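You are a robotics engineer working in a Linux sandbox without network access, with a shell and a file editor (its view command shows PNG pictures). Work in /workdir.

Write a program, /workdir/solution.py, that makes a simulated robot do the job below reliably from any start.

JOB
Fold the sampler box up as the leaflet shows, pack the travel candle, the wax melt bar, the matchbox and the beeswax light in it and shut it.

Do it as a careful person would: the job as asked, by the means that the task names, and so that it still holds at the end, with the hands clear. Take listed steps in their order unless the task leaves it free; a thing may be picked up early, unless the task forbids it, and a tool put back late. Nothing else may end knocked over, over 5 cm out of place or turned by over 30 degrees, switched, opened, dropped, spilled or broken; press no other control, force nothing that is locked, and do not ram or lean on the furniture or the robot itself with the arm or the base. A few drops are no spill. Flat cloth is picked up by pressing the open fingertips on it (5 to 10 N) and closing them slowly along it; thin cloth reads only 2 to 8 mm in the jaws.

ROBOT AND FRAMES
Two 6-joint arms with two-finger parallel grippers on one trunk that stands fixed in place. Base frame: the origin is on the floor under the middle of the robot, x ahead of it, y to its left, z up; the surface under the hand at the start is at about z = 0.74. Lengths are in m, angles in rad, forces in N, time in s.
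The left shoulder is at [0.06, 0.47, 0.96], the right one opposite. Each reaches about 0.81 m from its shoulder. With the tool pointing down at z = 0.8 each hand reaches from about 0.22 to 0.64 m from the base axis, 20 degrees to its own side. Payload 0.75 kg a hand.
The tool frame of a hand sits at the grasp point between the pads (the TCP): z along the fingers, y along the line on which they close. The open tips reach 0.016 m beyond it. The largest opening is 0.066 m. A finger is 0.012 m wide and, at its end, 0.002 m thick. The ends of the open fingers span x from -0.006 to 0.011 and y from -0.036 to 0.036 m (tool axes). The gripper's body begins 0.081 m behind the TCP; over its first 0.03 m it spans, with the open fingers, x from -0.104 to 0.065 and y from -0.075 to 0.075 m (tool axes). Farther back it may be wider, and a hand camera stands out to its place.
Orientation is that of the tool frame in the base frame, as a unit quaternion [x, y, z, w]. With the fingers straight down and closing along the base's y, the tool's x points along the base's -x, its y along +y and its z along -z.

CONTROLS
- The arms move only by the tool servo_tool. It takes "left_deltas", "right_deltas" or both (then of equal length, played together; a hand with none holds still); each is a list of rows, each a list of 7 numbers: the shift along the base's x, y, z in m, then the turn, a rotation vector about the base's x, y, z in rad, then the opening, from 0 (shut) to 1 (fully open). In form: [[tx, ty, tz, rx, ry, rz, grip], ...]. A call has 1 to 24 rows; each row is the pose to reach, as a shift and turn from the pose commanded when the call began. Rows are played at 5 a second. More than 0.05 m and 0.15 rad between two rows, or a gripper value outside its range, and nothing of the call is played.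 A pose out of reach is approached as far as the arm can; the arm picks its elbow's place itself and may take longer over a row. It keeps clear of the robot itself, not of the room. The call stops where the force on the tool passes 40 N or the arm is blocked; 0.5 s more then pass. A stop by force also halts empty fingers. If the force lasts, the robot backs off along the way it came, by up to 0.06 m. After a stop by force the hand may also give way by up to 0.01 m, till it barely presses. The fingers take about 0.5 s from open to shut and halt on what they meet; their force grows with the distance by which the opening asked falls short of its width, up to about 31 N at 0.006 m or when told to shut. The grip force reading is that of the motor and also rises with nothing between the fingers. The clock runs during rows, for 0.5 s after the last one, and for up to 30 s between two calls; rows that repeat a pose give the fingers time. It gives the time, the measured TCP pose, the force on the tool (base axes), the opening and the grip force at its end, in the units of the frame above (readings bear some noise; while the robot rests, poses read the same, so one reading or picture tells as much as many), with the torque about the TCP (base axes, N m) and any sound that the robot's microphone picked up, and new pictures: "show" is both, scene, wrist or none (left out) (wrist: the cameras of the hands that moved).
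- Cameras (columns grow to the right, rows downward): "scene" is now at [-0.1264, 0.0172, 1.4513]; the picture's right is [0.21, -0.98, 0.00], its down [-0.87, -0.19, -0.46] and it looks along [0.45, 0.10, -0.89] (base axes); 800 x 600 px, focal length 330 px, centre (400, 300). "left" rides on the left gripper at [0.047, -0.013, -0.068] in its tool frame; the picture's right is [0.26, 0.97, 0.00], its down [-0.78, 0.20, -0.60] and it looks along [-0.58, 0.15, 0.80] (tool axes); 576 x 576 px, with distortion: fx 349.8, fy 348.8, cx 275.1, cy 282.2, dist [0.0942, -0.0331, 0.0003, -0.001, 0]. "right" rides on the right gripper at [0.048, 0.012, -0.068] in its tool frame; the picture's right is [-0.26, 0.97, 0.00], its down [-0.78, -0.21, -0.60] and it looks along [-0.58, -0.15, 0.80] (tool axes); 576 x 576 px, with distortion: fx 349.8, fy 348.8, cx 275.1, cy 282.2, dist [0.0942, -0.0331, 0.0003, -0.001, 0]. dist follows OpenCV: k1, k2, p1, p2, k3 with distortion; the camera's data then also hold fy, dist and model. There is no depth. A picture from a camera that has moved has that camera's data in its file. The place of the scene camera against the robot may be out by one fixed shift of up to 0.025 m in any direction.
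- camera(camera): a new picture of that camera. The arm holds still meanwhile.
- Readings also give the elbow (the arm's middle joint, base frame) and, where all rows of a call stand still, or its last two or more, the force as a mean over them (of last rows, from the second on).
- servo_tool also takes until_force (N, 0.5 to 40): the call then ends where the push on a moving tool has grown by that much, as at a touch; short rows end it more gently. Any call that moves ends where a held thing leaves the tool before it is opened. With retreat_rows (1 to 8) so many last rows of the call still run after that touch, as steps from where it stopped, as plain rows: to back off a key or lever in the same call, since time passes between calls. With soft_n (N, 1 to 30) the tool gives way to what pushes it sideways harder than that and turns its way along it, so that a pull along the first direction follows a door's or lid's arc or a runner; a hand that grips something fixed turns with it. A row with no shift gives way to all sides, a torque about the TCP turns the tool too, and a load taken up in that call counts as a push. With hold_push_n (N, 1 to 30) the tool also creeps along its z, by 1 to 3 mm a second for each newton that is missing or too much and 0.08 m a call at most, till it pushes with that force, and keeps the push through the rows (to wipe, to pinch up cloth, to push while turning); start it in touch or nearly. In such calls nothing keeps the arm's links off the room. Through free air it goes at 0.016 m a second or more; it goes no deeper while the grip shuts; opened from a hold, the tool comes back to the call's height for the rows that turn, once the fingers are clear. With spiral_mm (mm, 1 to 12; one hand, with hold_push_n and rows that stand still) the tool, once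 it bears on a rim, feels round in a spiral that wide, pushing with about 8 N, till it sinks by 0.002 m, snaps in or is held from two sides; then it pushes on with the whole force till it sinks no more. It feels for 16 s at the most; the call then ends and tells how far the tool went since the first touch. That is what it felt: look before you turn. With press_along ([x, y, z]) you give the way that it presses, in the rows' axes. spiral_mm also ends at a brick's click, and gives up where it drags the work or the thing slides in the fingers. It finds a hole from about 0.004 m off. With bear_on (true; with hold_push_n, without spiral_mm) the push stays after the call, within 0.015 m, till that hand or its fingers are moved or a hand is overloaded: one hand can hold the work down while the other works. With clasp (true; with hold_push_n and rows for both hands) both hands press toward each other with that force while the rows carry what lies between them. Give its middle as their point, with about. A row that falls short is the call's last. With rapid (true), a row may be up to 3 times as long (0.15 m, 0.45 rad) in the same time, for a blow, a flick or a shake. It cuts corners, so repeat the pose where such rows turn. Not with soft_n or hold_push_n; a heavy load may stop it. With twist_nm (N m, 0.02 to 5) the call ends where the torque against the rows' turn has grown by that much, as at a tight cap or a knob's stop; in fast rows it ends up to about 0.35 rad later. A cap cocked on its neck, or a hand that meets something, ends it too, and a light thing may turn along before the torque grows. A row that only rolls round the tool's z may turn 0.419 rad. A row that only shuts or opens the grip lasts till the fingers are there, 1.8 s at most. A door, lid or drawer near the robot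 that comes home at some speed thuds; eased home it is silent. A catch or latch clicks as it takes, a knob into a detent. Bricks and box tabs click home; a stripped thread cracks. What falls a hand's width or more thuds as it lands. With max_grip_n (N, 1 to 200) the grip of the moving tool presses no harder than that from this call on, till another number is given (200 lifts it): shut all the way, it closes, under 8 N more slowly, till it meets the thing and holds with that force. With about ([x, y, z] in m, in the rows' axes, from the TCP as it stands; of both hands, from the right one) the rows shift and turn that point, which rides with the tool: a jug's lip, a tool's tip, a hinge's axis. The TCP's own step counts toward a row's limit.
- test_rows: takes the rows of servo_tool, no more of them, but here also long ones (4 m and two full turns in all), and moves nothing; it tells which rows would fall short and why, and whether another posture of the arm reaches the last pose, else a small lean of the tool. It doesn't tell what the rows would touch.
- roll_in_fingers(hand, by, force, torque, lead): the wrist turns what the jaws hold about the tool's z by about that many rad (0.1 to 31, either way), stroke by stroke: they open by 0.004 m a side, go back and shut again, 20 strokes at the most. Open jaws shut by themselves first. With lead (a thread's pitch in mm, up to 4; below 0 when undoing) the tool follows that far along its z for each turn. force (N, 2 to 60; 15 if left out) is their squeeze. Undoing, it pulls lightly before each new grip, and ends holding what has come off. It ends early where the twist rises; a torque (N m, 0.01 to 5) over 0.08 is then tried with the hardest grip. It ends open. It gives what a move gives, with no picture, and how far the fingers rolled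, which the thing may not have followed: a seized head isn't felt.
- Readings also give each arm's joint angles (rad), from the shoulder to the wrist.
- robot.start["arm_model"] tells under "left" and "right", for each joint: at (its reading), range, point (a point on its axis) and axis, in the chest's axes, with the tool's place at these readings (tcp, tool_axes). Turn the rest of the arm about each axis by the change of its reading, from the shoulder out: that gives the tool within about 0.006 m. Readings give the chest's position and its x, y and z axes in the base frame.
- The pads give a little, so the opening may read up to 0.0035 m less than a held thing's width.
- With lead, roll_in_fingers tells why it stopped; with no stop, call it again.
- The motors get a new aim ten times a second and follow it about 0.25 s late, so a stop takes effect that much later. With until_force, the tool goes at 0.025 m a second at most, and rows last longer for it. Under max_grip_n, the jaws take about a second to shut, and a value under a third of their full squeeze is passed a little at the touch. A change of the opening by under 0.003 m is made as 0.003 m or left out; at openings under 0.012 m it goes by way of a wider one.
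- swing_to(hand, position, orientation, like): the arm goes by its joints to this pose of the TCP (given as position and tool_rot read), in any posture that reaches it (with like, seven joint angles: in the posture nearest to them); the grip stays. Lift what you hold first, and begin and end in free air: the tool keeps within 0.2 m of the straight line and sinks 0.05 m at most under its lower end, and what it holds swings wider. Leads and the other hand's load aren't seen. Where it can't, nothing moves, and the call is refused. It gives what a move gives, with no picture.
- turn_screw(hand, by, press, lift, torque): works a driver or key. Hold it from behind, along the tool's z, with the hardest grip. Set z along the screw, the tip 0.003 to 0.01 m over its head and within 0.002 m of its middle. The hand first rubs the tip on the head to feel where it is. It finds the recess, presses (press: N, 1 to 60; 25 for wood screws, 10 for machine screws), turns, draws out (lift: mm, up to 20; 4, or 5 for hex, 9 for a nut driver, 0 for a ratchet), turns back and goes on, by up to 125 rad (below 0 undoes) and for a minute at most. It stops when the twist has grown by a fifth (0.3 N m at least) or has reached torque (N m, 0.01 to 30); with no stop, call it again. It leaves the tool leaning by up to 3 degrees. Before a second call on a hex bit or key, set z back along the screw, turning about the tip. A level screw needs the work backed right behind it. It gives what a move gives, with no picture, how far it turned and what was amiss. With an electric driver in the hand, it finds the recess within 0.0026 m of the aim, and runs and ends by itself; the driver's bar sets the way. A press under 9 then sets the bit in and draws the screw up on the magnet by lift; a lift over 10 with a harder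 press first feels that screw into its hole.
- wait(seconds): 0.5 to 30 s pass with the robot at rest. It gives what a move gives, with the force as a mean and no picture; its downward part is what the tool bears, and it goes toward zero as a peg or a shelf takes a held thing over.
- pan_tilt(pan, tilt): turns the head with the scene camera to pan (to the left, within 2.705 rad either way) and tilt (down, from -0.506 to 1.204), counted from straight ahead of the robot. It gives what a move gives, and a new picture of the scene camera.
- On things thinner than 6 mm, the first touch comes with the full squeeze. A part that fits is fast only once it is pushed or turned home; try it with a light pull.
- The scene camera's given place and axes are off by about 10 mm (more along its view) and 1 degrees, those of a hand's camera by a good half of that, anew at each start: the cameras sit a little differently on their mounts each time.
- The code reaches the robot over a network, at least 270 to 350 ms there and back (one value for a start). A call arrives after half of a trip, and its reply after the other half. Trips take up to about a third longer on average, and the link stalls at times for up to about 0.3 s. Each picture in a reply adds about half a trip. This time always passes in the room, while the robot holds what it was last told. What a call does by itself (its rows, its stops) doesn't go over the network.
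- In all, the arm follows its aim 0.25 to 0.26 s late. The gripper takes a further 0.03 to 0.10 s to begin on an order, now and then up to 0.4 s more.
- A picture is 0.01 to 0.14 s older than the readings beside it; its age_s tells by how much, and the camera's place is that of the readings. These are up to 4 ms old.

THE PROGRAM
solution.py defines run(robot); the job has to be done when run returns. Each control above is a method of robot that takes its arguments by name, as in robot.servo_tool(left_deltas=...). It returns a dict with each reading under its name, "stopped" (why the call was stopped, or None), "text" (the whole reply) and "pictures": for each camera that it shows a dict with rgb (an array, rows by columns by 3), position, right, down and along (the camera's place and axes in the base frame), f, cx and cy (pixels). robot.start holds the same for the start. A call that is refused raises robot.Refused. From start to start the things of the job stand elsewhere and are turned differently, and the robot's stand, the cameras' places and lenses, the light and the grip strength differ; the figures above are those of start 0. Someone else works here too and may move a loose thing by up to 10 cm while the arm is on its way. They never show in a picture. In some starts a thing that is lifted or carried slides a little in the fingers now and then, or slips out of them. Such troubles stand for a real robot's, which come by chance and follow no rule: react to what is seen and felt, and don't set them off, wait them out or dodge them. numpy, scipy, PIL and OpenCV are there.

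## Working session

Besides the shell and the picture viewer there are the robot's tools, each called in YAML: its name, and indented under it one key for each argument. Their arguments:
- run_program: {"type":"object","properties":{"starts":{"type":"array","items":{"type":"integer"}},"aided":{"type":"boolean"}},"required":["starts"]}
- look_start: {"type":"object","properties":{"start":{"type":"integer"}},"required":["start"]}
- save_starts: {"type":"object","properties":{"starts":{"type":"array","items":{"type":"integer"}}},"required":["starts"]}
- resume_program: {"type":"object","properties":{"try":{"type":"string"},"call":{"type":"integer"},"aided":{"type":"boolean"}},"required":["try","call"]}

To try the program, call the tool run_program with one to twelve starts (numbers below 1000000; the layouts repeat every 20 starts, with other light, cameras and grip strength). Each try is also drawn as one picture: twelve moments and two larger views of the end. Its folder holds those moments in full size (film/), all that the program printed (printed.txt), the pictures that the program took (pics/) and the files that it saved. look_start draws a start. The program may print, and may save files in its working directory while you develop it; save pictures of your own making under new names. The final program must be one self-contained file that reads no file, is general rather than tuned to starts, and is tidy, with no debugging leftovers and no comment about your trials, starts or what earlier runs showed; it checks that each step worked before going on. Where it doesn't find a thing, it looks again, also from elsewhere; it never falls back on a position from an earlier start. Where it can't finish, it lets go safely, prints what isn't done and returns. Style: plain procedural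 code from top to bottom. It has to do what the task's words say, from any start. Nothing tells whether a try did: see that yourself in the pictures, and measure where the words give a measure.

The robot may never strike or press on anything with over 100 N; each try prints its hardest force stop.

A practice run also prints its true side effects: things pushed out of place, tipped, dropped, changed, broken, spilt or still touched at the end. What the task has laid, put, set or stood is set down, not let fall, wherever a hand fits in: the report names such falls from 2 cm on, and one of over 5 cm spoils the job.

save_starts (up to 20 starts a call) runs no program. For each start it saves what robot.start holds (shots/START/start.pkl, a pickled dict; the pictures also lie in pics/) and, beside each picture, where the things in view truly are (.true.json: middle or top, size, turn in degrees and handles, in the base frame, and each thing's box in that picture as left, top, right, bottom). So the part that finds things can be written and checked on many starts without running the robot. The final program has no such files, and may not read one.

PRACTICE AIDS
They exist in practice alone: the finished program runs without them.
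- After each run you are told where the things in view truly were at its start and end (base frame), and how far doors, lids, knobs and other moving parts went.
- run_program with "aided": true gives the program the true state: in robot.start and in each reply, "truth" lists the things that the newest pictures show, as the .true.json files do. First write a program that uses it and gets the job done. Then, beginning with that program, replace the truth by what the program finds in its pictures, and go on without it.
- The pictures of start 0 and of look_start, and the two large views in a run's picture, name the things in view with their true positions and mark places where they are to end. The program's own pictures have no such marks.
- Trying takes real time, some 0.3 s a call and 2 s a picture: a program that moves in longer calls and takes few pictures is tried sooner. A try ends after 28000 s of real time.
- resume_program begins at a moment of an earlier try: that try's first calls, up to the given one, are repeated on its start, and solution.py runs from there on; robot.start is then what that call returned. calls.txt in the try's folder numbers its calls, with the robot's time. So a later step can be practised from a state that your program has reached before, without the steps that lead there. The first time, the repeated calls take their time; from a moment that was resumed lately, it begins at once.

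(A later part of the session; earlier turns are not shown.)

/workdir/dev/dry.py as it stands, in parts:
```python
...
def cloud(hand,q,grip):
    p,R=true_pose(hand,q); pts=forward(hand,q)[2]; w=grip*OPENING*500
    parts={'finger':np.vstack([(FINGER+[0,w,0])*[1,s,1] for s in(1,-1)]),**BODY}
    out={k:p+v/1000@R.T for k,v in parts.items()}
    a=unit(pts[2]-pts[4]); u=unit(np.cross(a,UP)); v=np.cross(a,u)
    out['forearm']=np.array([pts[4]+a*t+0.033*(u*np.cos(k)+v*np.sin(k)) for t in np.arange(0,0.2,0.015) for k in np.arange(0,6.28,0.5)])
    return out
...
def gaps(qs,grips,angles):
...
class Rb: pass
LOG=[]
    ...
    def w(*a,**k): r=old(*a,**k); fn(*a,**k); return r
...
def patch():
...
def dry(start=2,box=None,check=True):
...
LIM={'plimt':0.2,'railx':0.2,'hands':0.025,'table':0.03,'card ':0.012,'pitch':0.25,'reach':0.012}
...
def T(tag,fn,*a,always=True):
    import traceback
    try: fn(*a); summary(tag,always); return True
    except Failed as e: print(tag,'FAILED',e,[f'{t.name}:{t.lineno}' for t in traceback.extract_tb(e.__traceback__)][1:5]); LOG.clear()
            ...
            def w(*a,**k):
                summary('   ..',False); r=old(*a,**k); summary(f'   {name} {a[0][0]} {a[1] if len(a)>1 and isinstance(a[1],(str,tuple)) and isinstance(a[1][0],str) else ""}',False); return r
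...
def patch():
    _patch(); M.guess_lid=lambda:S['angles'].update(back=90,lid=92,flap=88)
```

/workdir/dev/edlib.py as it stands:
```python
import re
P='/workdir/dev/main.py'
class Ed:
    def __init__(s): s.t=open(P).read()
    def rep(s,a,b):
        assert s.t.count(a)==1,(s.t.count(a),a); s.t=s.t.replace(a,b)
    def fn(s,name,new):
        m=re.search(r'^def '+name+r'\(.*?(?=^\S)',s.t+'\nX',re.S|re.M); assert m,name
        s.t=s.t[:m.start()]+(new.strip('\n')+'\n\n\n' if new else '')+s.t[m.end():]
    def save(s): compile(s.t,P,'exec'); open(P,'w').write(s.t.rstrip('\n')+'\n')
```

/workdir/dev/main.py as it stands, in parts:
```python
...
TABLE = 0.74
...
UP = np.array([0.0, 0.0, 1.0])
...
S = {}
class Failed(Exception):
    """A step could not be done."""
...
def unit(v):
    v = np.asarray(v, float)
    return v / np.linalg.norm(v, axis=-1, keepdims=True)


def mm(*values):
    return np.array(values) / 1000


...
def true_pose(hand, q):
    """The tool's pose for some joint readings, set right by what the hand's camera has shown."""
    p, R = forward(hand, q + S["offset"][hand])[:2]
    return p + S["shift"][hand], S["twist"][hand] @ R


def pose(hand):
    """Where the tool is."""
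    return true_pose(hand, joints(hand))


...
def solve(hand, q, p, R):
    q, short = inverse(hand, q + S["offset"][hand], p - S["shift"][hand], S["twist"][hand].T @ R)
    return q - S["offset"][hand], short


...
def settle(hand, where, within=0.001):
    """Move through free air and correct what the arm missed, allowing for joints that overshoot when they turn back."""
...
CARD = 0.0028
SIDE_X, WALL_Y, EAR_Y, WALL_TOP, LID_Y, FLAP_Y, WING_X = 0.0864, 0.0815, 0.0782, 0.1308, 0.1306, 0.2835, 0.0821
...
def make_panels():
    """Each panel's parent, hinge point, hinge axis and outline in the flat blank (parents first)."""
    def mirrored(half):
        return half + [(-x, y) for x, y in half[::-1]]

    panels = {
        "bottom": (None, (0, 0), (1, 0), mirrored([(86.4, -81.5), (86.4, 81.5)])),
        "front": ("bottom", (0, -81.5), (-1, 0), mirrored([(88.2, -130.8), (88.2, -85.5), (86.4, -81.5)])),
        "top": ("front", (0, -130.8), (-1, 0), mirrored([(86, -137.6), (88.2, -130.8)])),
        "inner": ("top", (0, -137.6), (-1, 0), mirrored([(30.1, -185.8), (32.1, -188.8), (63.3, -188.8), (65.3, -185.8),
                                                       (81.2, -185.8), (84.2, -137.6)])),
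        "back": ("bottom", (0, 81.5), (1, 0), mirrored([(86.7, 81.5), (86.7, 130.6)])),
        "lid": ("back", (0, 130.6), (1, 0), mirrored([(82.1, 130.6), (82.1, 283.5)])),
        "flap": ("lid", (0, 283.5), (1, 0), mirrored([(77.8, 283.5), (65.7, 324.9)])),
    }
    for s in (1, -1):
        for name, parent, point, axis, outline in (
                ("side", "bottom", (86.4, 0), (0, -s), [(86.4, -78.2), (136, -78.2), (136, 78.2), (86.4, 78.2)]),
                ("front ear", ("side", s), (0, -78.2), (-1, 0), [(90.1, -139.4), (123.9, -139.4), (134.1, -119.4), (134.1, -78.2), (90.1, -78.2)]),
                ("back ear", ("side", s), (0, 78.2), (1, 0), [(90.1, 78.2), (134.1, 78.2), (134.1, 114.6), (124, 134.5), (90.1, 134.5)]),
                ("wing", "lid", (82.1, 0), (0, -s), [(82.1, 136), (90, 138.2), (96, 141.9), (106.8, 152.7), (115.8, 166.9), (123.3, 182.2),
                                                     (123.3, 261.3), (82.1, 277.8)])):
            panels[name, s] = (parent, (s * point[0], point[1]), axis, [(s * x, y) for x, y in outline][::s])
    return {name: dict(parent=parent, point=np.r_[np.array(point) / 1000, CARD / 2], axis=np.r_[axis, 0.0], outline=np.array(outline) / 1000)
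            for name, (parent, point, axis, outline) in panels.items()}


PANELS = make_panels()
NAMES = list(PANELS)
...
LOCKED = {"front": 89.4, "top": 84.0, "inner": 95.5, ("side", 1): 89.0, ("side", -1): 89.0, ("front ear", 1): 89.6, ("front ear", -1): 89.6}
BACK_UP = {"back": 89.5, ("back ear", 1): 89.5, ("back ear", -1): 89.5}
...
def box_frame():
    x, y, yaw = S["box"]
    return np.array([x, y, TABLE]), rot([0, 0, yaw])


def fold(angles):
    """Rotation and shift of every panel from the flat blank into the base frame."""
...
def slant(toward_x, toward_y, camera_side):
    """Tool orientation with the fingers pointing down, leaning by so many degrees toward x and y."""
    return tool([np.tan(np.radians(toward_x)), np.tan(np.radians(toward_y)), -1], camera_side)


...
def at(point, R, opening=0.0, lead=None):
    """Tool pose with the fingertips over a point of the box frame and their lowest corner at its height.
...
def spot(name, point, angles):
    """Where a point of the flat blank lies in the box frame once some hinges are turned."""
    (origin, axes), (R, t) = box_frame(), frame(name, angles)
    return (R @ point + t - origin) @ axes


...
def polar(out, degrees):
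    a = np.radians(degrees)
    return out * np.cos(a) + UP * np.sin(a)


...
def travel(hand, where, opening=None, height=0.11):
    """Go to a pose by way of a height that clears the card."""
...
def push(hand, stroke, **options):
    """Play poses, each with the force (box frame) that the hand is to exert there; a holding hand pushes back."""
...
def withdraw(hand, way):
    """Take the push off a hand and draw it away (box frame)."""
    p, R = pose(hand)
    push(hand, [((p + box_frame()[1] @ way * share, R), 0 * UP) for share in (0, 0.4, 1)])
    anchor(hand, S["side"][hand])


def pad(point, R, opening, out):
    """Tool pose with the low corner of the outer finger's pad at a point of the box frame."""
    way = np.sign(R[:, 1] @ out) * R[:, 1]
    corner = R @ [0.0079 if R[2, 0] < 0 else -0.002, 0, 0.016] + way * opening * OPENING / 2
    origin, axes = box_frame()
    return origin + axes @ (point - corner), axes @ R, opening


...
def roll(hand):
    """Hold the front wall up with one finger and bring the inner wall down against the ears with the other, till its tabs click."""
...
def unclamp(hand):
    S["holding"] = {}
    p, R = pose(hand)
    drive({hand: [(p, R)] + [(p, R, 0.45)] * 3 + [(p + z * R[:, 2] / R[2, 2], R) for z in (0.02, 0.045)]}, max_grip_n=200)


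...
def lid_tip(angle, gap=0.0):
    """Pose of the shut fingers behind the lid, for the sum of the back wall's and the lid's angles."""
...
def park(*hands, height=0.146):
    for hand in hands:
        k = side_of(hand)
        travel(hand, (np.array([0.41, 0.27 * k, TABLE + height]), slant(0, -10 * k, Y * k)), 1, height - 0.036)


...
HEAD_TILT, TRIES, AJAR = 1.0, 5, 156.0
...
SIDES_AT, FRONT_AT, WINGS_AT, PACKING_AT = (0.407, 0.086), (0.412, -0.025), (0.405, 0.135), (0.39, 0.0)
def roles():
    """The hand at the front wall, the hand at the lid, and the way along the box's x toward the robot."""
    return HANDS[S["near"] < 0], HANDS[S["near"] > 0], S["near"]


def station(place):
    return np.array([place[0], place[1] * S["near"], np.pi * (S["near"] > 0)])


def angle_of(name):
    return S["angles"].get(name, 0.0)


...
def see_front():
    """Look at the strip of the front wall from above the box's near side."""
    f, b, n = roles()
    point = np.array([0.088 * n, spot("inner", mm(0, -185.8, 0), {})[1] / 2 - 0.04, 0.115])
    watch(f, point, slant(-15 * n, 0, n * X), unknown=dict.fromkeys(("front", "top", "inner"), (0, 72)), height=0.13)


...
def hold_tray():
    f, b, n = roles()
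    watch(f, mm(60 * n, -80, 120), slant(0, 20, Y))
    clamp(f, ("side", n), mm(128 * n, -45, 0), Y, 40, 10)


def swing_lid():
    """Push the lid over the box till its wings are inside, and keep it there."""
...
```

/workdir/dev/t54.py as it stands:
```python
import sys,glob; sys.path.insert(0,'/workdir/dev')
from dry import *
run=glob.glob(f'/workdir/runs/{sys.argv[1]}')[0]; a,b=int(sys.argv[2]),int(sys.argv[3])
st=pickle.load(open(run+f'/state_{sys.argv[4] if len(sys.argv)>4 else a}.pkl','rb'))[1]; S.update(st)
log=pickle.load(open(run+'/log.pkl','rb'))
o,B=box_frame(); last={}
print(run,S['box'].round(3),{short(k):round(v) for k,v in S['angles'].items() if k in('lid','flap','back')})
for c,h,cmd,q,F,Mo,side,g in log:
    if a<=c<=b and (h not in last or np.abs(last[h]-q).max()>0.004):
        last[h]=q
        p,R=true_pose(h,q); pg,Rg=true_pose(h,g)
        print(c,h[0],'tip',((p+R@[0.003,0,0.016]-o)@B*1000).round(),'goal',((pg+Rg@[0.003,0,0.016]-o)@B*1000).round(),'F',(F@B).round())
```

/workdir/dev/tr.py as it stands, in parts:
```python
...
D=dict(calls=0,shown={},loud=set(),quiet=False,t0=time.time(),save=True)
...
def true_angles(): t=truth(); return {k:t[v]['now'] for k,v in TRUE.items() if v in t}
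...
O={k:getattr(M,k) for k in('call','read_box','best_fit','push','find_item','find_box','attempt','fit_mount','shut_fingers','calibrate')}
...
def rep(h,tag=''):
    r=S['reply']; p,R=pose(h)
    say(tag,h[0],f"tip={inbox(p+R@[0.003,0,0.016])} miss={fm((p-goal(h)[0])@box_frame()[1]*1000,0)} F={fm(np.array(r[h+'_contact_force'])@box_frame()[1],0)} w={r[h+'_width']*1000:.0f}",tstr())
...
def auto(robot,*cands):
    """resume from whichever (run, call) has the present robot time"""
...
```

```bash
cd /workdir/dev; cat > e1.py <<'E'
from edlib import *
e=Ed()
e.fn('lid_tip','''def lid_tip(angle, depth, gap=0.0):
    """Pose of the shut fingers behind the lid and so many mm from its end, for the sum of the back wall's and the lid's angles."""
    angles = {"back": min(angle, 89.0), "lid": max(angle - 89.0, 0.0)}
    end = spot("lid", np.array([-0.036 * S["near"], FLAP_Y, 0]), angles)
    return at(end - depth / 1000 * polar(Y, max(angle, 55.0)) + gap * Y, slant(0, -55, Y), 0, -Y)
''')
e.fn('swing_lid','''def swing_lid():
    """Push the lid over the box till its wings are inside; pushed near its hinge, it takes the back wall along."""
    f, b, n = roles()
    start = angle_of("back") + 0.75 * angle_of("lid")
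    first = [(lid_tip(angle, np.interp(angle, (start, start + 26), (62, 100))), 1.5 * polar(Y, angle + 90)) for angle in np.linspace(start, 135, 24)]
    first += [(lid_tip(135, depth), 1.2 * polar(Y, 225)) for depth in (92, 84, 76, 68, 62)]
    hold_tray()
    travel(b, lid_tip(start, 62, 0.06), 0, 0.19)
    settle(b, lid_tip(start, 62, 0.01), 0.003)
    push(b, first)
    if np.linalg.norm(pose(b)[0] - first[-1][0][0]) > 0.013:
        withdraw(b, mm(0, 120, 20))
        unclamp(f)
        raise Failed("a wing of the lid has caught on the box")
    unclamp(f)
    park(f)
    push(b, [(lid_tip(angle, 62), polar(Y, angle + 90)) for angle in np.linspace(135, AJAR, 7)])
    S["angles"].update(BACK_UP, lid=AJAR - 92)
''')
e.save()
E
python e1.py; cat > t64.py <<'E'
import sys; sys.path.insert(0,'/workdir/dev')
from dry import *
import inspect; print(inspect.getsource(sys.modules['dry'])[:3500])
E
python t64.py
```

```text
"""dev only: clearances and dry runs of main.py"""
import main as M, pickle, json, sys
from main import *
from scipy.spatial import cKDTree
def _hull(A,B,n=14):
    A,B=np.array(A,float),np.array(B,float); out=[]
    for k in np.linspace(0,1,n):
        Q=A+(B-A)*k
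        for a,b in zip(Q,np.roll(Q,-1,0)): out+=list(np.linspace(a,b,max(2,int(np.linalg.norm(b-a)/6)+1)))
    return np.array(out)
def _box(x0,x1,y0,y1,z0,z1):
    g=[np.linspace(a,b,int(abs(b-a)/7)+2) for a,b in((x0,x1),(y0,y1),(z0,z1))]
    P=np.stack(np.meshgrid(*g,indexing='ij'),-1); m=np.ones(P.shape[:3],bool); m[1:-1,1:-1,1:-1]=False; return P[m]
_rect=lambda x0,x1,y0,y1,z:[(x0,y0,z),(x1,y0,z),(x1,y1,z),(x0,y1,z)]
FINGER=np.vstack([_hull(_rect(-2,7.9,0,2.1,16),_rect(-29,28,4,24,-56),19),_hull(_rect(-29,28,4,24,-56),_rect(-22,22,3,23,-81),5)])
BODY={'rail':_box(-26,26,-76,76,-108,-81),'plate':_box(-44,-26,-30,30,-110,-92),'motor':_box(-48,14,-20,20,-146,-108),
 'cam':np.vstack([_box(40,65,-24,24,-102,-76),_box(26,45,-18,18,-100,-90)]),
 'd405':np.vstack([_hull([(-72,-22,-122),(-72,22,-122),(-88,22,-148),(-88,-22,-148)],[(-112,-22,-100),(-112,22,-100),(-130,22,-128),(-130,-22,-128)],8),_box(-75,-48,-20,20,-146,-122)]),
 'wrist':_box(-28,28,-28,28,-200,-146)}
def cloud(hand,q,grip):
    p,R=true_pose(hand,q); pts=forward(hand,q)[2]; w=grip*OPENING*500
    parts={'finger':np.vstack([(FINGER+[0,w,0])*[1,s,1] for s in(1,-1)]),**BODY}
    out={k:p+v/1000@R.T for k,v in parts.items()}
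    a=unit(pts[2]-pts[4]); u=unit(np.cross(a,UP)); v=np.cross(a,u)
    out['forearm']=np.array([pts[4]+a*t+0.033*(u*np.cos(k)+v*np.sin(k)) for t in np.arange(0,0.2,0.015) for k in np.arange(0,6.28,0.5)])
    return out
def panel_dist(P,angles):
    R,t=fold(angles); best=(9,None)
    for i,n in enumerate(NAMES):
        L=(P-t[i])@R[i]; o=cv2.convexHull(PANELS[n]['outline'].astype(np.float32))[:,0]; sd=unit(np.roll(o,-1,0)-o)
        d=-(sd[:,0]*(L[:,1:2]-o[:,1])-sd[:,1]*(L[:,:1]-o[:,0])).min(1); z=np.abs(L[:,2]-CARD/2)-CARD/2
        dist=np.where((d>0)|(z>0),np.hypot(np.maximum(d,0),np.maximum(z,0)),np.maximum(d,z)).min()
        if dist<best[0]: best=(dist,n)
    return best
def gaps(qs,grips,angles):
    C={h:cloud(h,qs[h],grips[h]) for h in HANDS}; out={}
    lab={h:np.array([k for k,v in C[h].items() for _ in v]) for h in HANDS}; A,B=[np.vstack(list(C[h].values())) for h in HANDS]
    d,i=cKDTree(B).query(A,distance_upper_bound=0.06); k=d.argmin()
    out['hands']=(min(d[k],0.06),f"{lab['left'][k]}/{lab['right'][min(i[k],len(B)-1)]}")
    for h in HANDS:
        body=np.vstack([v for k,v in C[h].items() if k!='finger']); l=lab[h][len(C[h]['finger']):]; k=body[:,2].argmin()
        out['table '+h[0]]=(body[k,2]-TABLE,l[k]); low=body[body[:,2]<TABLE+0.26]
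        if len(low): out['card '+h[0]]=panel_dist(low[::2],angles)
    return out

class Rb: pass
LOG=[]
def note(e):
    f=sys._getframe(2); names=[]
    while f and len(names)<6:
        if f.f_code.co_filename.endswith('main.py'): names.append((f.f_code.co_name,f.f_lineno))
        f=f.f_back
    w=names[0][0] if names else ''; names=[n for n in names if n[0] not in('travel','push','settle','shut_fingers')]; w+=f':{names[0][1]}' if names else ''
    LOG.append({k:(v[0],f'{v[1]} {w}'.strip()) for k,v in e.items()})
def fake_drive(paths,touch=False,**o):
    rows=schedule(paths); S['ncalls']+=(len(rows)+23)//24; S['nrows']+=len(rows)
    for k,row in enumerate(rows):
        for h,st in row.items():
            S['command'][h],S['goal'][h],
```

```bash
cd /workdir/dev; cat > t64.py <<'E'
import sys; sys.path.insert(0,'/workdir/dev')
from dry import *
import dry as DD
patch(); LIM.update(railx=0.17,table=0.03,hands=0.05); LIM['card ']=0.004; LIM['pitch']=0.3
M.pushing=lambda h,w,*a:true_pose(h,solve(h,S['goal'][h],*w[:2])[0])+w[2:]
def pd(P,angles,names):
    R,t=fold(angles); best=(9,None)
    for i,n in enumerate(NAMES):
        if n not in names: continue
        L=(P-t[i])@R[i]; o=cv2.convexHull(PANELS[n]['outline'].astype(np.float32))[:,0]; sd=unit(np.roll(o,-1,0)-o)
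        d=-(sd[:,0]*(L[:,1:2]-o[:,1])-sd[:,1]*(L[:,:1]-o[:,0])).min(1); z=np.abs(L[:,2]-CARD/2)-CARD/2
        dist=np.where((d>0)|(z>0),np.hypot(np.maximum(d,0),np.maximum(z,0)),np.maximum(d,z)).min()
        if dist<best[0]: best=(round(dist*1000)/1000,n)
    return best
for st in (2,1):
    f,b,n=dry(st); S["box"]=station(PACKING_AT); S['locked']=True
    S['angles'].update(LOCKED); S['angles'].update({('back ear',1):88,('back ear',-1):88,('wing',1):90,('wing',-1):90,'flap':58,'back':17,'lid':15})
    park(f,b); M.hold_tray()
    for grip in (0.05,0.45):
      C=cloud(f,S['goal'][f],grip)
      for lid in (39,46,52,58):
        A={**S['angles'],'back':89,'lid':lid}
        print(st,grip,lid,sorted([(pd(v,A,['lid','flap',('wing',1),('wing',-1)]),k) for k,v in C.items()],key=lambda x:x[0][0])[:2])
    for ang,dep in ((28,62),(41,81),(54,100),(70,100),(100,100),(135,100),(135,62)):
        q=solve(b,S['goal'][b],*M.lid_tip(ang,dep)); C=cloud(b,q[0],0)
        print(ang,dep,round(q[1],4),'table',round(min(v[:,2].min() for k,v in C.items())-TABLE,3),gaps({f:S['goal'][f],b:q[0]},{f:0.05,b:0},S['angles'])['hands'])
    LOG.clear(); T('shut',M.shut_lid)
E
python t64.py
```

```text
2 0.05 39 [((0.008, 'flap'), 'cam'), ((0.038, ('wing', 1)), 'finger')]
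2 0.05 46 [((-0.001, 'flap'), 'cam'), ((0.021, ('wing', 1)), 'finger')]
2 0.05 52 [((-0.001, 'flap'), 'cam'), ((0.007, 'flap'), 'rail')]
2 0.05 58 [((0.0, 'flap'), 'finger'), ((0.0, 'flap'), 'rail')]
2 0.45 39 [((0.008, 'flap'), 'cam'), ((0.039, ('wing', 1)), 'finger')]
2 0.45 46 [((-0.001, 'flap'), 'cam'), ((0.024, ('wing', 1)), 'finger')]
2 0.45 52 [((-0.001, 'flap'), 'cam'), ((0.007, 'flap'), 'rail')]
2 0.45 58 [((0.0, 'flap'), 'finger'), ((0.0, 'flap'), 'rail')]
28 62 0.0 table 0.044 (0.06, 'finger/forearm')
41 81 0.0 table 0.067 (0.06, 'finger/forearm')
54 100 0.0 table 0.082 (0.06, 'finger/forearm')
70 100 0.0 table 0.097 (0.06, 'finger/forearm')
100 100 0.0 table 0.103 (0.06, 'finger/forearm')
135 100 0.0 table 0.089 (0.06, 'finger/forearm')
135 62 0.0 table 0.116 (0.06, 'finger/forearm')
shut | card r=-1(flap 6/30 push:1748) hands=37(rail/d405 1/2 settle:1792)
1 0.05 39 [((0.008, 'flap'), 'cam'), ((0.038, ('wing', -1)), 'finger')]
1 0.05 46 [((-0.001, 'flap'), 'cam'), ((0.021, ('wing', -1)), 'finger')]
1 0.05 52 [((-0.001, 'flap'), 'cam'), ((0.007, 'flap'), 'rail')]
1 0.05 58 [((0.0, 'flap'), 'finger'), ((0.0, 'flap'), 'rail')]
1 0.45 39 [((0.008, 'flap'), 'cam'), ((0.039, ('wing', -1)), 'finger')]
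1 0.45 46 [((-0.001, 'flap'), 'cam'), ((0.024, ('wing', -1)), 'finger')]
1 0.45 52 [((-0.001, 'flap'), 'cam'), ((0.007, 'flap'), 'rail')]
1 0.45 58 [((0.0, 'flap'), 'finger'), ((0.0, 'flap'), 'rail')]
28 62 0.0 table 0.044 (0.06, 'finger/forearm')
41 81 0.0 table 0.067 (0.06, 'finger/forearm')
54 100 0.0 table 0.082 (0.06, 'finger/forearm')
70 100 0.0 table 0.097 (0.06, 'finger/forearm')
100 100 0.0 table 0.103 (0.06, 'finger/forearm')
135 100 0.0 table 0.089 (0.06, 'finger/forearm')
135 62 0.0 table 0.116 (0.06, 'finger/forearm')
shut | card l=-1(flap 6/30 push:1748) hands=37(d405/rail 1/2 settle:1792)
```

```bash
cd /workdir/dev; cat > e1.py <<'E'
from edlib import *
e=Ed()
e.fn('swing_lid','''def swing_lid():
    """Push the lid over the box till its wings are inside; pushed near its hinge, it takes the back wall along."""
    f, b, n = roles()
    start = angle_of("back") + 0.75 * angle_of("lid")
    first, second = [[(lid_tip(angle, np.interp(angle - start, (0, 24), (62, 94))), 1.3 * polar(Y, angle + 90)) for angle in np.linspace(*span)]
                     for span in ((start, 128, 23), (128, AJAR, 8))]
    hold_tray()
    travel(b, lid_tip(start, 62, 0.06), 0, 0.19)
    settle(b, lid_tip(start, 62, 0.01), 0.003)
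    push(b, first)
    if np.linalg.norm(pose(b)[0] - first[-1][0][0]) > 0.013:
        withdraw(b, mm(0, 150, 20))
        unclamp(f)
        raise Failed("a wing of the lid has caught on the box")
    unclamp(f)
    park(f)
    push(b, second)
    S["angles"].update(BACK_UP, lid=AJAR - 92)
''')
e.save()
E
python e1.py; sed -i 's/(54,100),(70,100),(100,100),(135,100),(135,62)/(52,94),(128,94),(156,94)/; s/for lid in (39,46,52,58)/for lid in (39,)/' t64.py; python t64.py; for r in ../runs/122_* ; do echo -n "${r: -11} "; grep swing_lid $r/trace.txt | sed -n 2p | cut -c18-130; done
```

```text
2 0.05 39 [((0.008, 'flap'), 'cam'), ((0.038, ('wing', 1)), 'finger')]
2 0.45 39 [((0.008, 'flap'), 'cam'), ((0.039, ('wing', 1)), 'finger')]
28 62 0.0 table 0.044 (0.06, 'finger/forearm')
41 81 0.0 table 0.067 (0.06, 'finger/forearm')
52 94 0.0 table 0.083 (0.06, 'finger/forearm')
128 94 0.0 table 0.098 (0.06, 'finger/forearm')
156 94 0.0 table 0.076 (0.06, 'finger/forearm')
shut | card r=-1(flap 6/24 push:1748) hands=45(rail/d405 4/5 push:996)
1 0.05 39 [((0.008, 'flap'), 'cam'), ((0.038, ('wing', -1)), 'finger')]
1 0.45 39 [((0.008, 'flap'), 'cam'), ((0.039, ('wing', -1)), 'finger')]
28 62 0.0 table 0.044 (0.06, 'finger/forearm')
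41 81 0.0 table 0.067 (0.06, 'finger/forearm')
52 94 0.0 table 0.083 (0.06, 'finger/forearm')
128 94 0.0 table 0.098 (0.06, 'finger/forearm')
156 94 0.0 table 0.076 (0.06, 'finger/forearm')
shut | card l=-1(flap 6/24 push:1748) hands=45(d405/rail 4/5 push:996)
122_start20 122_start29 tip=(-23 -5 95) miss=(0 0 4) F=(6 5 4) w=0 T:lid=59 bear+=90 bear-=90
122_start37 tip=(-37 2 92) miss=(-1 0 2) F=(7 5 4) w=0 T:back=90 lid=66
122_start38 tip=(-32 1 91) miss=(1 1 1) F=(5 5 4) w=0 T:back=90 lid=67
122_start39 tip=(-40 -3 93) miss=(-2 -1 2) F=(6 5 4) w=0 T:lid=65 bear+=90
122_start41 tip=(37 -2 94) miss=(1 -1 3) F=(-5 6 4) w=0 T:back=90 lid=65 box=(376 -7 0 1)
122_start43 tip=(-24 1 94) miss=(-0 0 3) F=(5 5 4) w=0 T:lid=64 box=(398 7 0 180)
122_start46 tip=(-23 -7 91) miss=(-0 -3 1) F=(5 4 4) w=0 T:back=85 lid=72 wing+=89 bear-=89 wing-=88 box=(400 18 0 -179)
122_start48 tip=(-27 2 91) miss=(-3 1 1) F=(5 6 2) w=0 T:back=32 lid=58 bear+=84 box=(382 122 0 -160)
122_start50 tip=(-39 -4 93) miss=(-1 -2 2) F=(5 5 4) w=0 T:back=90 lid=63
122_start53 tip=(-38 -3 93) miss=(-2 -2 3) F=(6 5 5) w=0 T:back=90 lid=59 bear+=90
122_start54 tip=(37 0 93) miss=(3 1 2) F=(-5 5 4) w=0 T:back=90 lid=65
```

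```bash
cd /workdir/runs; ls -d *_start20 | tr '\n' ' '; for r in 112_* 11[3-9]_start20 12[01]_*; do [ -f $r/trace.txt ] || continue; echo "$r: $(sed -n '/== lock_front/,/== fold_wings/p' $r/trace.txt | grep -o 'top=[0-9]*/[0-9]* inner=[0-9/]*\|click\|lock front: .\{18\}' | tail -n +3 | tr '\n' ';' | cut -c1-250)"; done; for r in 122_*; do echo "$r: $(sed -n '/== lock_front/,/== fold_wings/p' $r/trace.txt | grep -o '^#[0-9]* .*click\|top=[0-9]*/[0-9]* inner=[0-9/]*\|lock front: .\{18\}' | tail -n +3 | sed 's/ .*click/ click/' | tr '\n' ';' | cut -c1-250)"; done; cd ../dev; python t54.py 122_start20 314 340 314 | cut -c1-150
```

```text
118_start20 122_start20 112_start10: top=32/28 inner=39/42;top=89/71 inner=95/107;top=89/71 inner=95/107;top=87/71 inner=93/107;top=87/71 inner=93/107;top=86/71 inner=93/107;top=85/71 inner=93/107;lock front: the box is not see;top=86/71 inner=93/107;top=86/71 inner=93/107;top=13/71 inn
112_start11: top=71/56 inner=39/54;lock front: the front wall has;top=64/56 inner=46/54;click;click;
112_start13: top=47/46 inner=25/26;click;click;
112_start14: top=53/56 inner=15/10;top=82/75 inner=91/104;click;click;
112_start15: top=41/54 inner=25/14;top=88/70 inner=92/107;top=88/70 inner=92/107;top=86/70 inner=90/107;top=86/75 inner=85/104;click;click;
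112_start2: top=48/56 inner=18/9;top=69/58 inner=39/49;lock front: the front wall has;top=63/58 inner=43/49;click;click;
112_start3: top=43/48 inner=27/23;top=87/70 inner=90/109;top=87/70 inner=90/109;top=90/70 inner=88/108;top=92/74 inner=85/105;click;click;
112_start5: top=42/56 inner=23/10;click;click;
112_start6: top=50/56 inner=17/10;top=73/58 inner=33/48;lock front: the front wall has;top=68/57 inner=38/48;click;click;
112_start8: top=64/56 inner=1/8;top=70/57 inner=37/48;lock front: the front wall has;top=64/57 inner=42/48;click;click;
118_start20: top=43/34 inner=28/36;top=50/40 inner=61/70;lock front: the front wall has;top=47/40 inner=64/70;top=45/40 inner=66/71;lock front: the front wall has;top=43/40 inner=68/71;top=44/40 inner=68/71;lock front: the front wall has;top=43/40 inner=69/71;loc
120_start35: 
121_start35: 
122_start20: top=31/34 inner=27/22;top=35/40 inner=68/63;lock front: the front wall has;top=38/40 inner=64/63;top=63/39 inner=45/67;lock front: the front wall has;top=55/39 inner=53/67;lock front: the move was stopp;top=46/40 inner=62/67;top=66/39 inner=44/69;loc
122_start29: top=47/51 inner=11/5;#329 click;
122_start37: top=49/47 inner=8/8;#327 click;
122_start38: top=28/48 inner=29/6;#309 click;
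122_start39: #481 click;
122_start41: top=45/41 inner=11/13;top=82/70 inner=92/108;top=83/70 inner=92/109;top=32/49 inner=86/64;lock front: the front wall has;top=64/49 inner=50/64;top=86/74 inner=92/104;#458 click;
122_start43: top=40/46 inner=15/8;#316 click;
122_start46: top=32/51 inner=28/5;top=87/76 inner=92/103;#308 click;
122_start48: top=49/47 inner=8/6;#357 click;
122_start50: top=47/52 inner=9/2;top=88/70 inner=98/109;top=54/54 inner=63/62;top=57/54 inner=60/62;lock front: the front wall has;top=58/54 inner=58/62;top=85/75 inner=92/104;#404 click;
122_start53: top=36/52 inner=22/1;top=87/76 inner=92/103;#307 click;
122_start54: top=42/50 inner=13/5;#315 click;
/workdir/runs/122_start20 [ 0.409 -0.026 -3.142] {}
315 l tip [   9. -193.   39.] goal [   5. -194.   37.] F [ 5. -3.  4.]
315 r tip [-0. 37.  5.] goal [ 10.  45. -19.] F [-0. -3. 23.]
316 l tip [   5. -179.   31.] goal [   5. -179.   32.] F [ 4. -3.  4.]
317 l tip [  3. -67.  51.] goal [ 14. -65.  26.] F [ 10. -16.  21.]
317 r tip [-0. 37.  5.] goal [ 10.  45. -19.] F [ 4.  1. 23.]
319 l tip [ -1. -92. 110.] goal [  3. -86. 111.] F [-9. 11. -0.]
320 l tip [ 90. -85. 115.] goal [ 88. -87. 116.] F [-5.  8. -2.]
320 r tip [-0. 37.  5.] goal [  9.  45. -19.] F [ 3.  4. 26.]
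322 l tip [  7. -99.  49.] goal [  6. -98.  46.] F [ 5. -4.  3.]
323 l tip [  5. -92.  49.] goal [  6. -93.  50.] F [ 5. -4.  4.]
324 l tip [  4. -62.  64.] goal [ 10. -58.  68.] F [  8. -13.   5.]
324 r tip [-1. 37.  5.] goal [ 12.  40. -17.] F [ 1.  5. 26.]
325 l tip [  3. -61.  49.] goal [ 11. -58.  48.] F [  4. -10.   4.]
325 r tip [-1. 38.  5.] goal [ 12.  41. -18.] F [-0.  6. 27.]
326 l tip [  3. -62.  50.] goal [ 10. -61.  38.] F [  8. -14.  11.]
327 l tip [  3. -64.  47.] goal [  8. -68.  28.] F [ 11. -14.  17.]
328 l tip [  5. -66.  35.] goal [  8. -68.  28.] F [ 4. -6.  5.]
328 r tip [-1. 97. 92.] goal [-1. 98. 95.] F [-5. -4. -4.]
329 l tip [  5. -72.  16.] goal [  7. -76.  11.] F [-2.  3.  6.]
329 r tip [-0. 99. 92.] goal [-1. 97. 92.] F [-5. -4. -3.]
330 l tip [  4. -76.  14.] goal [  6. -80.  11.] F [-8. 12. -0.]
330 r tip [ -0. 100.  92.] goal [-1. 97. 92.] F [-4. -3. -3.]
331 l tip [  3. -82.  13.] goal [  6. -86.  11.] F [-7. 10.  1.]
332 l tip [  4. -82.  13.] goal [  9. -89.  -1.] F [-7.  7.  6.]
333 l tip [  4. -82.  12.] goal [ 10. -91.  -4.] F [ 1.  1. 16.]
334 l tip [ -1. -81.  16.] goal [  4. -82.  12.] F [-2.  2. -3.]
334 r tip [  0. 100.  93.] goal [-1. 97. 92.] F [-3. -2. -2.]
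335 l tip [ -3. -81.  96.] goal [ -1. -81.  96.] F [ 1. -1. -3.]
336 l tip [ -3. -80.  99.] goal [ -3. -81.  96.] F [ 0.  0. -3.]
336 r tip [  2. 221. 123.] goal [  1. 217. 123.] F [-6. -3. -3.]
337 r tip [  0. 246. 130.] goal [ -1. 244. 130.] F [-6. -3. -2.]
338 l tip [ 89. -75. 116.] goal [ 89. -77. 117.] F [-5.  8. -2.]
338 r tip [  1. 247. 130.] goal [  0. 246. 130.] F [-4. -3. -2.]
340 l tip [ 90. -76. 177.] goal [ 89. -75. 176.] F [-1. -1. -4.]
340 r tip [  1. 248. 132.] goal [  0. 246. 130.] F [-2. -1. -1.]
```

```bash
cd /workdir; cp dev/main.py dev/main_v10.py; cat > dev/x1.py <<'E'
import sys; sys.path.insert(0,'/workdir/dev')
from tr import *
def rf(hand,opening=0.39,force=13,end=106,lean_end=-10,reach=0.03):
    front, bent = angle_of("front"), angle_of("top") + angle_of("inner")
    def behind(front, bent, reach=0.03, gap=0.002, opening=0.0):
        top = min(0.84 * bent, 90)
        point = spot("inner", np.array([0, -0.1376 - reach, -gap]), {"front": front, "top": top, "inner": bent - top})
        R = slant(0, np.interp(front + bent, (90, 130, 160, 190, 220), (50, 40, 20, -10, -38)), S["near"] * X)
        return pad(np.r_[point[:2], max(point[2], 0.012)], R, opening, Y)
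    travel(hand, behind(front, bent, 0.055, 0.032)[:2], 0)
    settle(hand, behind(front, bent, 0.04, 0.026)[:2], 0.002)
    stroke = [(behind(front, bent, 0.03, 0.018), 0 * UP)]
    for share in np.linspace(0, 1, 8):
        angles = front + share * (86 - front), bent + min(8, 40 * share)
        where = behind(*angles, 0.03, max(0.002, 0.01 - 0.03 * share), np.interp(share, (0.4, 0.7), (0, opening)))
        stroke.append((where, polar(-Y, sum(angles) + 90)))
    for angle in np.linspace(bent + 8, 106, 13)[1:]:
        where = behind(np.interp(angle, (70, 100), (85, 86)), angle, 0.03, np.interp(angle, (30, 70), (0.002, 0)), opening)
        stroke.append((where, 0.5 * Y - np.interp(angle, (30, 55, 85, 106), (1, 3, 11, force)) * UP))
    push(hand, stroke)
    return behind
def see(h,tag):
    O['call']('camera',camera=h); D['calls']+=1; A=true_angles(); rep(h,tag+' '+' '.join(f"{k}={A.get(k,-1):.1f}" for k in('front','top','inner')))
E
cat > solution.py <<'E'
import sys; sys.path.insert(0,'/workdir/dev')
from x1 import *
@guarded
def run(robot):
    r,c,f,b,n=auto(robot,('122_start20',314)); D.update(print=True)
    behind=rf(f); see(f,'std')
    for bent,F in ((106,16),(116,15),(126,15),(134,15)):
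        push(f,[(behind(86,bent,0.03,0,0.39),0.5*Y-F*UP)]*4); see(f,f'{bent} {F}')
    withdraw(f,mm(0,-20,60)); see(f,'off')
E
```

```text
(no output)
```

resume_program:
  try: "122_start20"
  call: 314
  aided: true

```text
start 20: the program ran to its end; ended at 705 s after 14 calls; force stops 0; side effects: sampler is still touched; picture: runs/123_start20/film.png
truly, at the start (base frame, m): sampler box middle [0.471, 0.061, 0.741], turned -177.0 degrees; travel candle middle [0.411, -0.321, 0.75], turned 121.0 degrees; sampler box inside top [0.471, 0.06, 0.743], turned -177.0 degrees; wax melt bar middle [0.516, -0.34, 0.749], turned 89.0 degrees; matchbox middle [0.609, -0.269, 0.748], turned -123.0 degrees; beeswax light middle [0.419, 0.372, 0.749], turned -26.0 degrees; sampler box right lid wing middle [0.382, -0.154, 0.741], turned to 0.0 degrees (shut 90.0, open 0.0); sampler box lid flap middle [0.487, -0.242, 0.741], turned to 0.0 degrees (shut 90.0, open 0.0); sampler box right side middle [0.36, 0.055, 0.741], turned to 0.0 degrees (shut 90.0, open 0.0); sampler box lid middle [0.482, -0.146, 0.741], turned to 0.0 degrees (shut 90.0, open 0.0); sampler box right front ear middle [0.354, 0.163, 0.741], turned to -0.0 degrees (shut 90.0, open 0.0); sampler box right back ear middle [0.366, -0.05, 0.741], turned to 0.0 degrees (shut 90.0, open 0.0); sampler box front wall middle [0.465, 0.168, 0.741], turned to -0.0 degrees (shut 90.0, open 0.0); sampler box wall top middle [0.463, 0.195, 0.741], turned to -0.0 degrees (shut 90.0, open 0.0); sampler box back wall middle [0.476, -0.045, 0.741], turned to -0.0 degrees (shut 90.0, open 0.0); sampler box inner wall middle [0.461, 0.223, 0.741], turned to 0.0 degrees (shut 90.0, open 0.0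)
truly, at the end (base frame, m): sampler box middle [0.407, -0.026, 0.741], turned 180.0 degrees; travel candle middle [0.409, -0.412, 0.75], turned 100.0 degrees; sampler box inside top [0.407, -0.028, 0.743], turned 180.0 degrees; wax melt bar middle [0.544, -0.371, 0.749], turned 10.0 degrees; beeswax light middle [0.419, 0.372, 0.749], turned -26.0 degrees; sampler box back wall middle [0.407, -0.132, 0.741], turned to 0.2 degrees (shut 90.0, open 0.0); sampler box right back ear middle [0.346, -0.109, 0.768], turned to 80.3 degrees (shut 90.0, open 0.0); sampler box right side middle [0.319, -0.026, 0.766], turned to 85.6 degrees (shut 90.0, open 0.0); sampler box left side middle [0.496, -0.027, 0.766], turned to 83.9 degrees (shut 90.0, open 0.0); sampler box inner wall middle [0.408, 0.08, 0.809], turned to 20.1 degrees (shut 90.0, open 0.0); sampler box left front ear middle [0.468, 0.053, 0.769], turned to 87.4 degrees (shut 90.0, open 0.0); sampler box right front ear middle [0.348, 0.055, 0.768], turned to 84.2 degrees (shut 90.0, open 0.0); sampler box front wall middle [0.408, 0.071, 0.761], turned to 50.8 degrees (shut 90.0, open 0.0); sampler box lid middle [0.406, -0.233, 0.742], turned to -0.2 degrees (shut 90.0, open 0.0); sampler box wall top middle [0.408, 0.087, 0.783], turned to 35.5 degrees (shut 90.0, open 0.0); sampler box right lid wing middle [0.305, -0.236, 0.742], turned to 0.2 degrees (shut 90.0, open 0.0)
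truly, parts that move: sampler box right lid wing turns from 90 (shut) to 0 (open) degrees: 0 at the start, 0 to 0.2 on the way, 0.2 at the end; sampler box lid flap turns from 90 (shut) to 0 (open) degrees: 0 at the start, 0 to 0.2 on the way, 0.2 at the end; sampler box right side turns from 90 (shut) to 0 (open) degrees: 0 at the start, 0 to 147.1 on the way, 85.6 at the end; sampler box lid turns from 90 (shut) to 0 (open) degrees: 0 at the start, -0.3 to 1.6 on the way, -0.2 at the end; sampler box right front ear turns from 90 (shut) to 0 (open) degrees: -0 at the start, -28.7 to 142.8 on the way, 84.2 at the end; sampler box right back ear turns from 90 (shut) to 0 (open) degrees: 0 at the start, -28.6 to 139.6 on the way, 80.3 at the end; sampler box front wall turns from 90 (shut) to 0 (open) degrees: -0 at the start, -1.1 to 90.9 on the way, 50.8 at the end; sampler box wall top turns from 90 (shut) to 0 (open) degrees: -0 at the start, -0.3 to 67 on the way, 35.5 at the end
#318 std front=90.8 top=62.8 inner=44.2 l tip=(4 -66 51) miss=(-10 -2 25) F=(10 -17 20) w=26 T:front=91 top=63 inner=44 side+=86 fear+=97 bear+=80 side-=86 fear-=97 bear-=87 box=(407 -26 0 180)
#320 106 16 front=90.8 top=67.0 inner=39.1 l tip=(4 -65 51) miss=(-12 0 30) F=(-2 -1 26) w=27 T:top=67 inner=39
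#322 116 15 front=50.8 top=35.5 inner=20.1 l tip=(10 -52 114) miss=(-0 -0 -2) F=(5 -7 -0) w=26 T:front=51 top=36 inner=20 fear+=84 side-=84 fear-=87
#324 126 15 front=50.8 top=35.5 inner=20.1 l tip=(26 -69 111) miss=(-0 -0 -2) F=(-7 11 -1) w=26 
#326 134 15 front=50.8 top=35.5 inner=20.1 l tip=(38 -80 127) miss=(1 -1 -1) F=(-8 11 -0) w=26 
#328 off front=50.8 top=-1.0 inner=20.1 l tip=(36 -101 185) miss=(0 0 0) F=(-1 1 -4) w=26 
#328 saved z
```

```bash
cd /workdir; cat > solution.py <<'E'
import sys; sys.path.insert(0,'/workdir/dev')
from x1 import *
@guarded
def run(robot):
    r,c,f,b,n=auto(robot,('122_start20',314)); D.update(print=True)
    behind=rf(f,0.22); see(f,'std')
    for dy,F in ((-2,13),(-4,13),(-4,15)):
        p,R,o=behind(86,106,0.03,0,0.22)
        push(f,[((p+box_frame()[1]@mm(0,dy,dy),R,o),-F*UP)]*4); see(f,f'{dy} {F}')
    withdraw(f,mm(0,-20,60)); see(f,'off')
E
```

```text
(no output)
```

resume_program:
  try: "122_start20"
  call: 314
  aided: true

```text
start 20: the program ran to its end; ended at 703 s after 12 calls; force stops 0; side effects: sampler is still touched; picture: runs/124_start20/film.png
truly, at the start (base frame, m): sampler box middle [0.471, 0.061, 0.741], turned -177.0 degrees; travel candle middle [0.411, -0.321, 0.75], turned 121.0 degrees; sampler box inside top [0.471, 0.06, 0.743], turned -177.0 degrees; wax melt bar middle [0.516, -0.34, 0.749], turned 89.0 degrees; matchbox middle [0.609, -0.269, 0.748], turned -123.0 degrees; beeswax light middle [0.419, 0.372, 0.749], turned -26.0 degrees; sampler box right lid wing middle [0.382, -0.154, 0.741], turned to 0.0 degrees (shut 90.0, open 0.0); sampler box lid flap middle [0.487, -0.242, 0.741], turned to 0.0 degrees (shut 90.0, open 0.0); sampler box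 right side middle [0.36, 0.055, 0.741], turned to 0.0 degrees (shut 90.0, open 0.0); sampler box lid middle [0.482, -0.146, 0.741], turned to 0.0 degrees (shut 90.0, open 0.0); sampler box right front ear middle [0.354, 0.163, 0.741], turned to -0.0 degrees (shut 90.0, open 0.0); sampler box right back ear middle [0.366, -0.05, 0.741], turned to 0.0 degrees (shut 90.0, open 0.0); sampler box front wall middle [0.465, 0.168, 0.741], turned to -0.0 degrees (shut 90.0, open 0.0); sampler box wall top middle [0.463, 0.195, 0.741], turned to -0.0 degrees (shut 90.0, open 0.0); sampler box back wall middle [0.476, -0.045, 0.741], turned to -0.0 degrees (shut 90.0, open 0.0); sampler box inner wall middle [0.461, 0.223, 0.741], turned to 0.0 degrees (shut 90.0, open 0.0)
truly, at the end (base frame, m): sampler box middle [0.407, -0.026, 0.741], turned 180.0 degrees; travel candle middle [0.409, -0.412, 0.75], turned 100.0 degrees; sampler box inside top [0.407, -0.028, 0.743], turned 180.0 degrees; wax melt bar middle [0.544, -0.371, 0.749], turned 10.0 degrees; beeswax light middle [0.419, 0.372, 0.749], turned -26.0 degrees; sampler box inner wall middle [0.408, 0.067, 0.803], turned to 31.9 degrees (shut 90.0, open 0.0); sampler box back wall middle [0.407, -0.132, 0.742], turned to 0.3 degrees (shut 90.0, open 0.0); sampler box wall top middle [0.408, 0.085, 0.783], turned to 52.1 degrees (shut 90.0, open 0.0); sampler box right back ear middle [0.346, -0.108, 0.768], turned to 80.3 degrees (shut 90.0, open 0.0); sampler box front wall middle [0.408, 0.071, 0.761], turned to 51.6 degrees (shut 90.0, open 0.0); sampler box right front ear middle [0.348, 0.056, 0.768], turned to 84.2 degrees (shut 90.0, open 0.0); sampler box left front ear middle [0.468, 0.053, 0.769], turned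 to 87.4 degrees (shut 90.0, open 0.0); sampler box right side middle [0.319, -0.025, 0.766], turned to 85.6 degrees (shut 90.0, open 0.0); sampler box left side middle [0.496, -0.026, 0.766], turned to 83.9 degrees (shut 90.0, open 0.0); sampler box lid middle [0.406, -0.233, 0.742], turned to -0.3 degrees (shut 90.0, open 0.0); sampler box right lid wing middle [0.306, -0.236, 0.742], turned to 0.2 degrees (shut 90.0, open 0.0)
truly, parts that move: sampler box right lid wing turns from 90 (shut) to 0 (open) degrees: 0 at the start, 0 to 0.2 on the way, 0.2 at the end; sampler box lid flap turns from 90 (shut) to 0 (open) degrees: 0 at the start, 0 to 0 on the way, 0 at the end; sampler box right side turns from 90 (shut) to 0 (open) degrees: 0 at the start, 0 to 90.3 on the way, 85.6 at the end; sampler box lid turns from 90 (shut) to 0 (open) degrees: 0 at the start, -0.3 to 0 on the way, -0.3 at the end; sampler box right front ear turns from 90 (shut) to 0 (open) degrees: -0 at the start, -0 to 97.7 on the way, 84.2 at the end; sampler box right back ear turns from 90 (shut) to 0 (open) degrees: 0 at the start, 0 to 80.3 on the way, 80.3 at the end; sampler box front wall turns from 90 (shut) to 0 (open) degrees: -0 at the start, -0 to 91.1 on the way, 51.6 at the end; sampler box wall top turns from 90 (shut) to 0 (open) degrees: -0 at the start, -0 to 96.4 on the way, 52.1 at the end
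#318 std front=91.0 top=60.0 inner=40.7 l tip=(4 -59 53) miss=(-10 0 28) F=(10 -17 21) w=15 T:front=91 top=60 inner=41 side+=85 fear+=98 bear+=80 side-=85 box=(407 -26 0 180)
#320 -2 13 front=90.9 top=64.2 inner=36.0 l tip=(4 -58 52) miss=(-9 4 29) F=(-7 9 14) w=16 T:top=64 inner=36
#322 -4 13 front=90.8 top=66.2 inner=34.7 l tip=(4 -58 52) miss=(-9 6 31) F=(-8 10 13) w=15 T:top=66
#324 -4 15 front=88.7 top=96.4 inner=62.8 l tip=(12 -58 29) miss=(-3 7 12) F=(4 0 10) w=14 T:front=89 top=96 inner=63 side+=90 fear+=90 side-=90
#326 off front=51.6 top=52.1 inner=31.9 l tip=(12 -79 87) miss=(0 0 0) F=(-9 11 -1) w=15 T:front=52 top=52 inner=32 side+=86 fear+=84 side-=84 fear-=87
#326 saved z
```

```bash
cd /workdir; cat >> dev/x1.py <<'E'
def trial(robot,opening,force,dy=-3,tail=3):
    r,c,f,b,n=auto(robot,('122_start20',314),('118_start35',261)); D.update(print=True)
    behind=rf(f,opening,min(force,13)); see(f,'std')
    p,R,o=behind(86,106,0.03,0,opening)
    push(f,[((p+box_frame()[1]@mm(0,dy*k,-4*k),R,o),-force*UP) for k in (0.3,0.6,1)+(1,)*tail]); see(f,f'deep')
    withdraw(f,mm(0,-20,60)); S["angles"].update(front=52.0, top=48.0, inner=22.0)
    M.see_front()
    D['loud']={'go'}; D['camera']=f
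    roll(f); park(b); M.see_front(); say('clicks',S['clicks'])
E
cat > solution.py <<'E'
import sys; sys.path.insert(0,'/workdir/dev')
from x1 import *
@guarded
def run(robot): trial(robot,0.14,14)
E
```

```text
(no output)
```

resume_program:
  try: "122_start20"
  call: 314
  aided: true

```text
start 20: the program ran to its end; ended at 688 s after 3 calls; force stops 0; side effects: sampler is still touched; picture: runs/125_start20/film.png
truly, at the start (base frame, m): sampler box middle [0.471, 0.061, 0.741], turned -177.0 degrees; travel candle middle [0.411, -0.321, 0.75], turned 121.0 degrees; sampler box inside top [0.471, 0.06, 0.743], turned -177.0 degrees; wax melt bar middle [0.516, -0.34, 0.749], turned 89.0 degrees; matchbox middle [0.609, -0.269, 0.748], turned -123.0 degrees; beeswax light middle [0.419, 0.372, 0.749], turned -26.0 degrees; sampler box right lid wing middle [0.382, -0.154, 0.741], turned to 0.0 degrees (shut 90.0, open 0.0); sampler box lid flap middle [0.487, -0.242, 0.741], turned to 0.0 degrees (shut 90.0, open 0.0); sampler box right side middle [0.36, 0.055, 0.741], turned to 0.0 degrees (shut 90.0, open 0.0); sampler box lid middle [0.482, -0.146, 0.741], turned to 0.0 degrees (shut 90.0, open 0.0); sampler box right front ear middle [0.354, 0.163, 0.741], turned to -0.0 degrees (shut 90.0, open 0.0); sampler box right back ear middle [0.366, -0.05, 0.741], turned to 0.0 degrees (shut 90.0, open 0.0); sampler box front wall middle [0.465, 0.168, 0.741], turned to -0.0 degrees (shut 90.0, open 0.0); sampler box wall top middle [0.463, 0.195, 0.741], turned to -0.0 degrees (shut 90.0, open 0.0); sampler box back wall middle [0.476, -0.045, 0.741], turned to -0.0 degrees (shut 90.0, open 0.0); sampler box inner wall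 middle [0.461, 0.223, 0.741], turned to 0.0 degrees (shut 90.0, open 0.0)
truly, at the end (base frame, m): sampler box middle [0.407, -0.026, 0.741], turned 180.0 degrees; travel candle middle [0.409, -0.412, 0.75], turned 100.0 degrees; sampler box inside top [0.407, -0.028, 0.743], turned 180.0 degrees; wax melt bar middle [0.544, -0.371, 0.749], turned 10.0 degrees; beeswax light middle [0.419, 0.372, 0.749], turned -26.0 degrees; sampler box inner wall middle [0.408, 0.123, 0.784], turned to 0.8 degrees (shut 90.0, open 0.0); sampler box back wall middle [0.407, -0.132, 0.741], turned to 0.2 degrees (shut 90.0, open 0.0); sampler box wall top middle [0.408, 0.102, 0.767], turned to 9.3 degrees (shut 90.0, open 0.0); sampler box right back ear middle [0.345, -0.109, 0.768], turned to 80.3 degrees (shut 90.0, open 0.0); sampler box front wall middle [0.408, 0.077, 0.753], turned to 27.9 degrees (shut 90.0, open 0.0); sampler box right side middle [0.318, -0.026, 0.766], turned to 84.6 degrees (shut 90.0, open 0.0); sampler box left side middle [0.496, -0.027, 0.766], turned to 83.8 degrees (shut 90.0, open 0.0); sampler box right front ear middle [0.348, 0.055, 0.769], turned to 84.2 degrees (shut 90.0, open 0.0); sampler box left front ear middle [0.468, 0.053, 0.769], turned to 87.2 degrees (shut 90.0, open 0.0); sampler box lid middle [0.406, -0.233, 0.742], turned to -0.2 degrees (shut 90.0, open 0.0); sampler box right lid wing middle [0.305, -0.236, 0.742], turned to 0.2 degrees (shut 90.0, open 0.0)
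truly, parts that move: sampler box right lid wing turns from 90 (shut) to 0 (open) degrees: 0 at the start, 0 to 0.2 on the way, 0.2 at the end; sampler box lid flap turns from 90 (shut) to 0 (open) degrees: 0 at the start, 0 to 0 on the way, 0 at the end; sampler box right side turns from 90 (shut) to 0 (open) degrees: 0 at the start, 0 to 84.6 on the way, 84.6 at the end; sampler box lid turns from 90 (shut) to 0 (open) degrees: 0 at the start, -0.2 to 0 on the way, -0.2 at the end; sampler box right front ear turns from 90 (shut) to 0 (open) degrees: -0 at the start, -0 to 84.2 on the way, 84.2 at the end; sampler box right back ear turns from 90 (shut) to 0 (open) degrees: 0 at the start, 0 to 80.3 on the way, 80.3 at the end; sampler box front wall turns from 90 (shut) to 0 (open) degrees: -0 at the start, -0 to 27.9 on the way, 27.9 at the end; sampler box wall top turns from 90 (shut) to 0 (open) degrees: -0 at the start, -0 to 9.3 on the way, 9.3 at the end
ERR Failed('the left hand cannot reach [0.398 0.027 0.78 ]') ['run:4', 'trial:26', 'rf:20', 'push:65', 'push:959', 'drive:227']
#317 saved z
```

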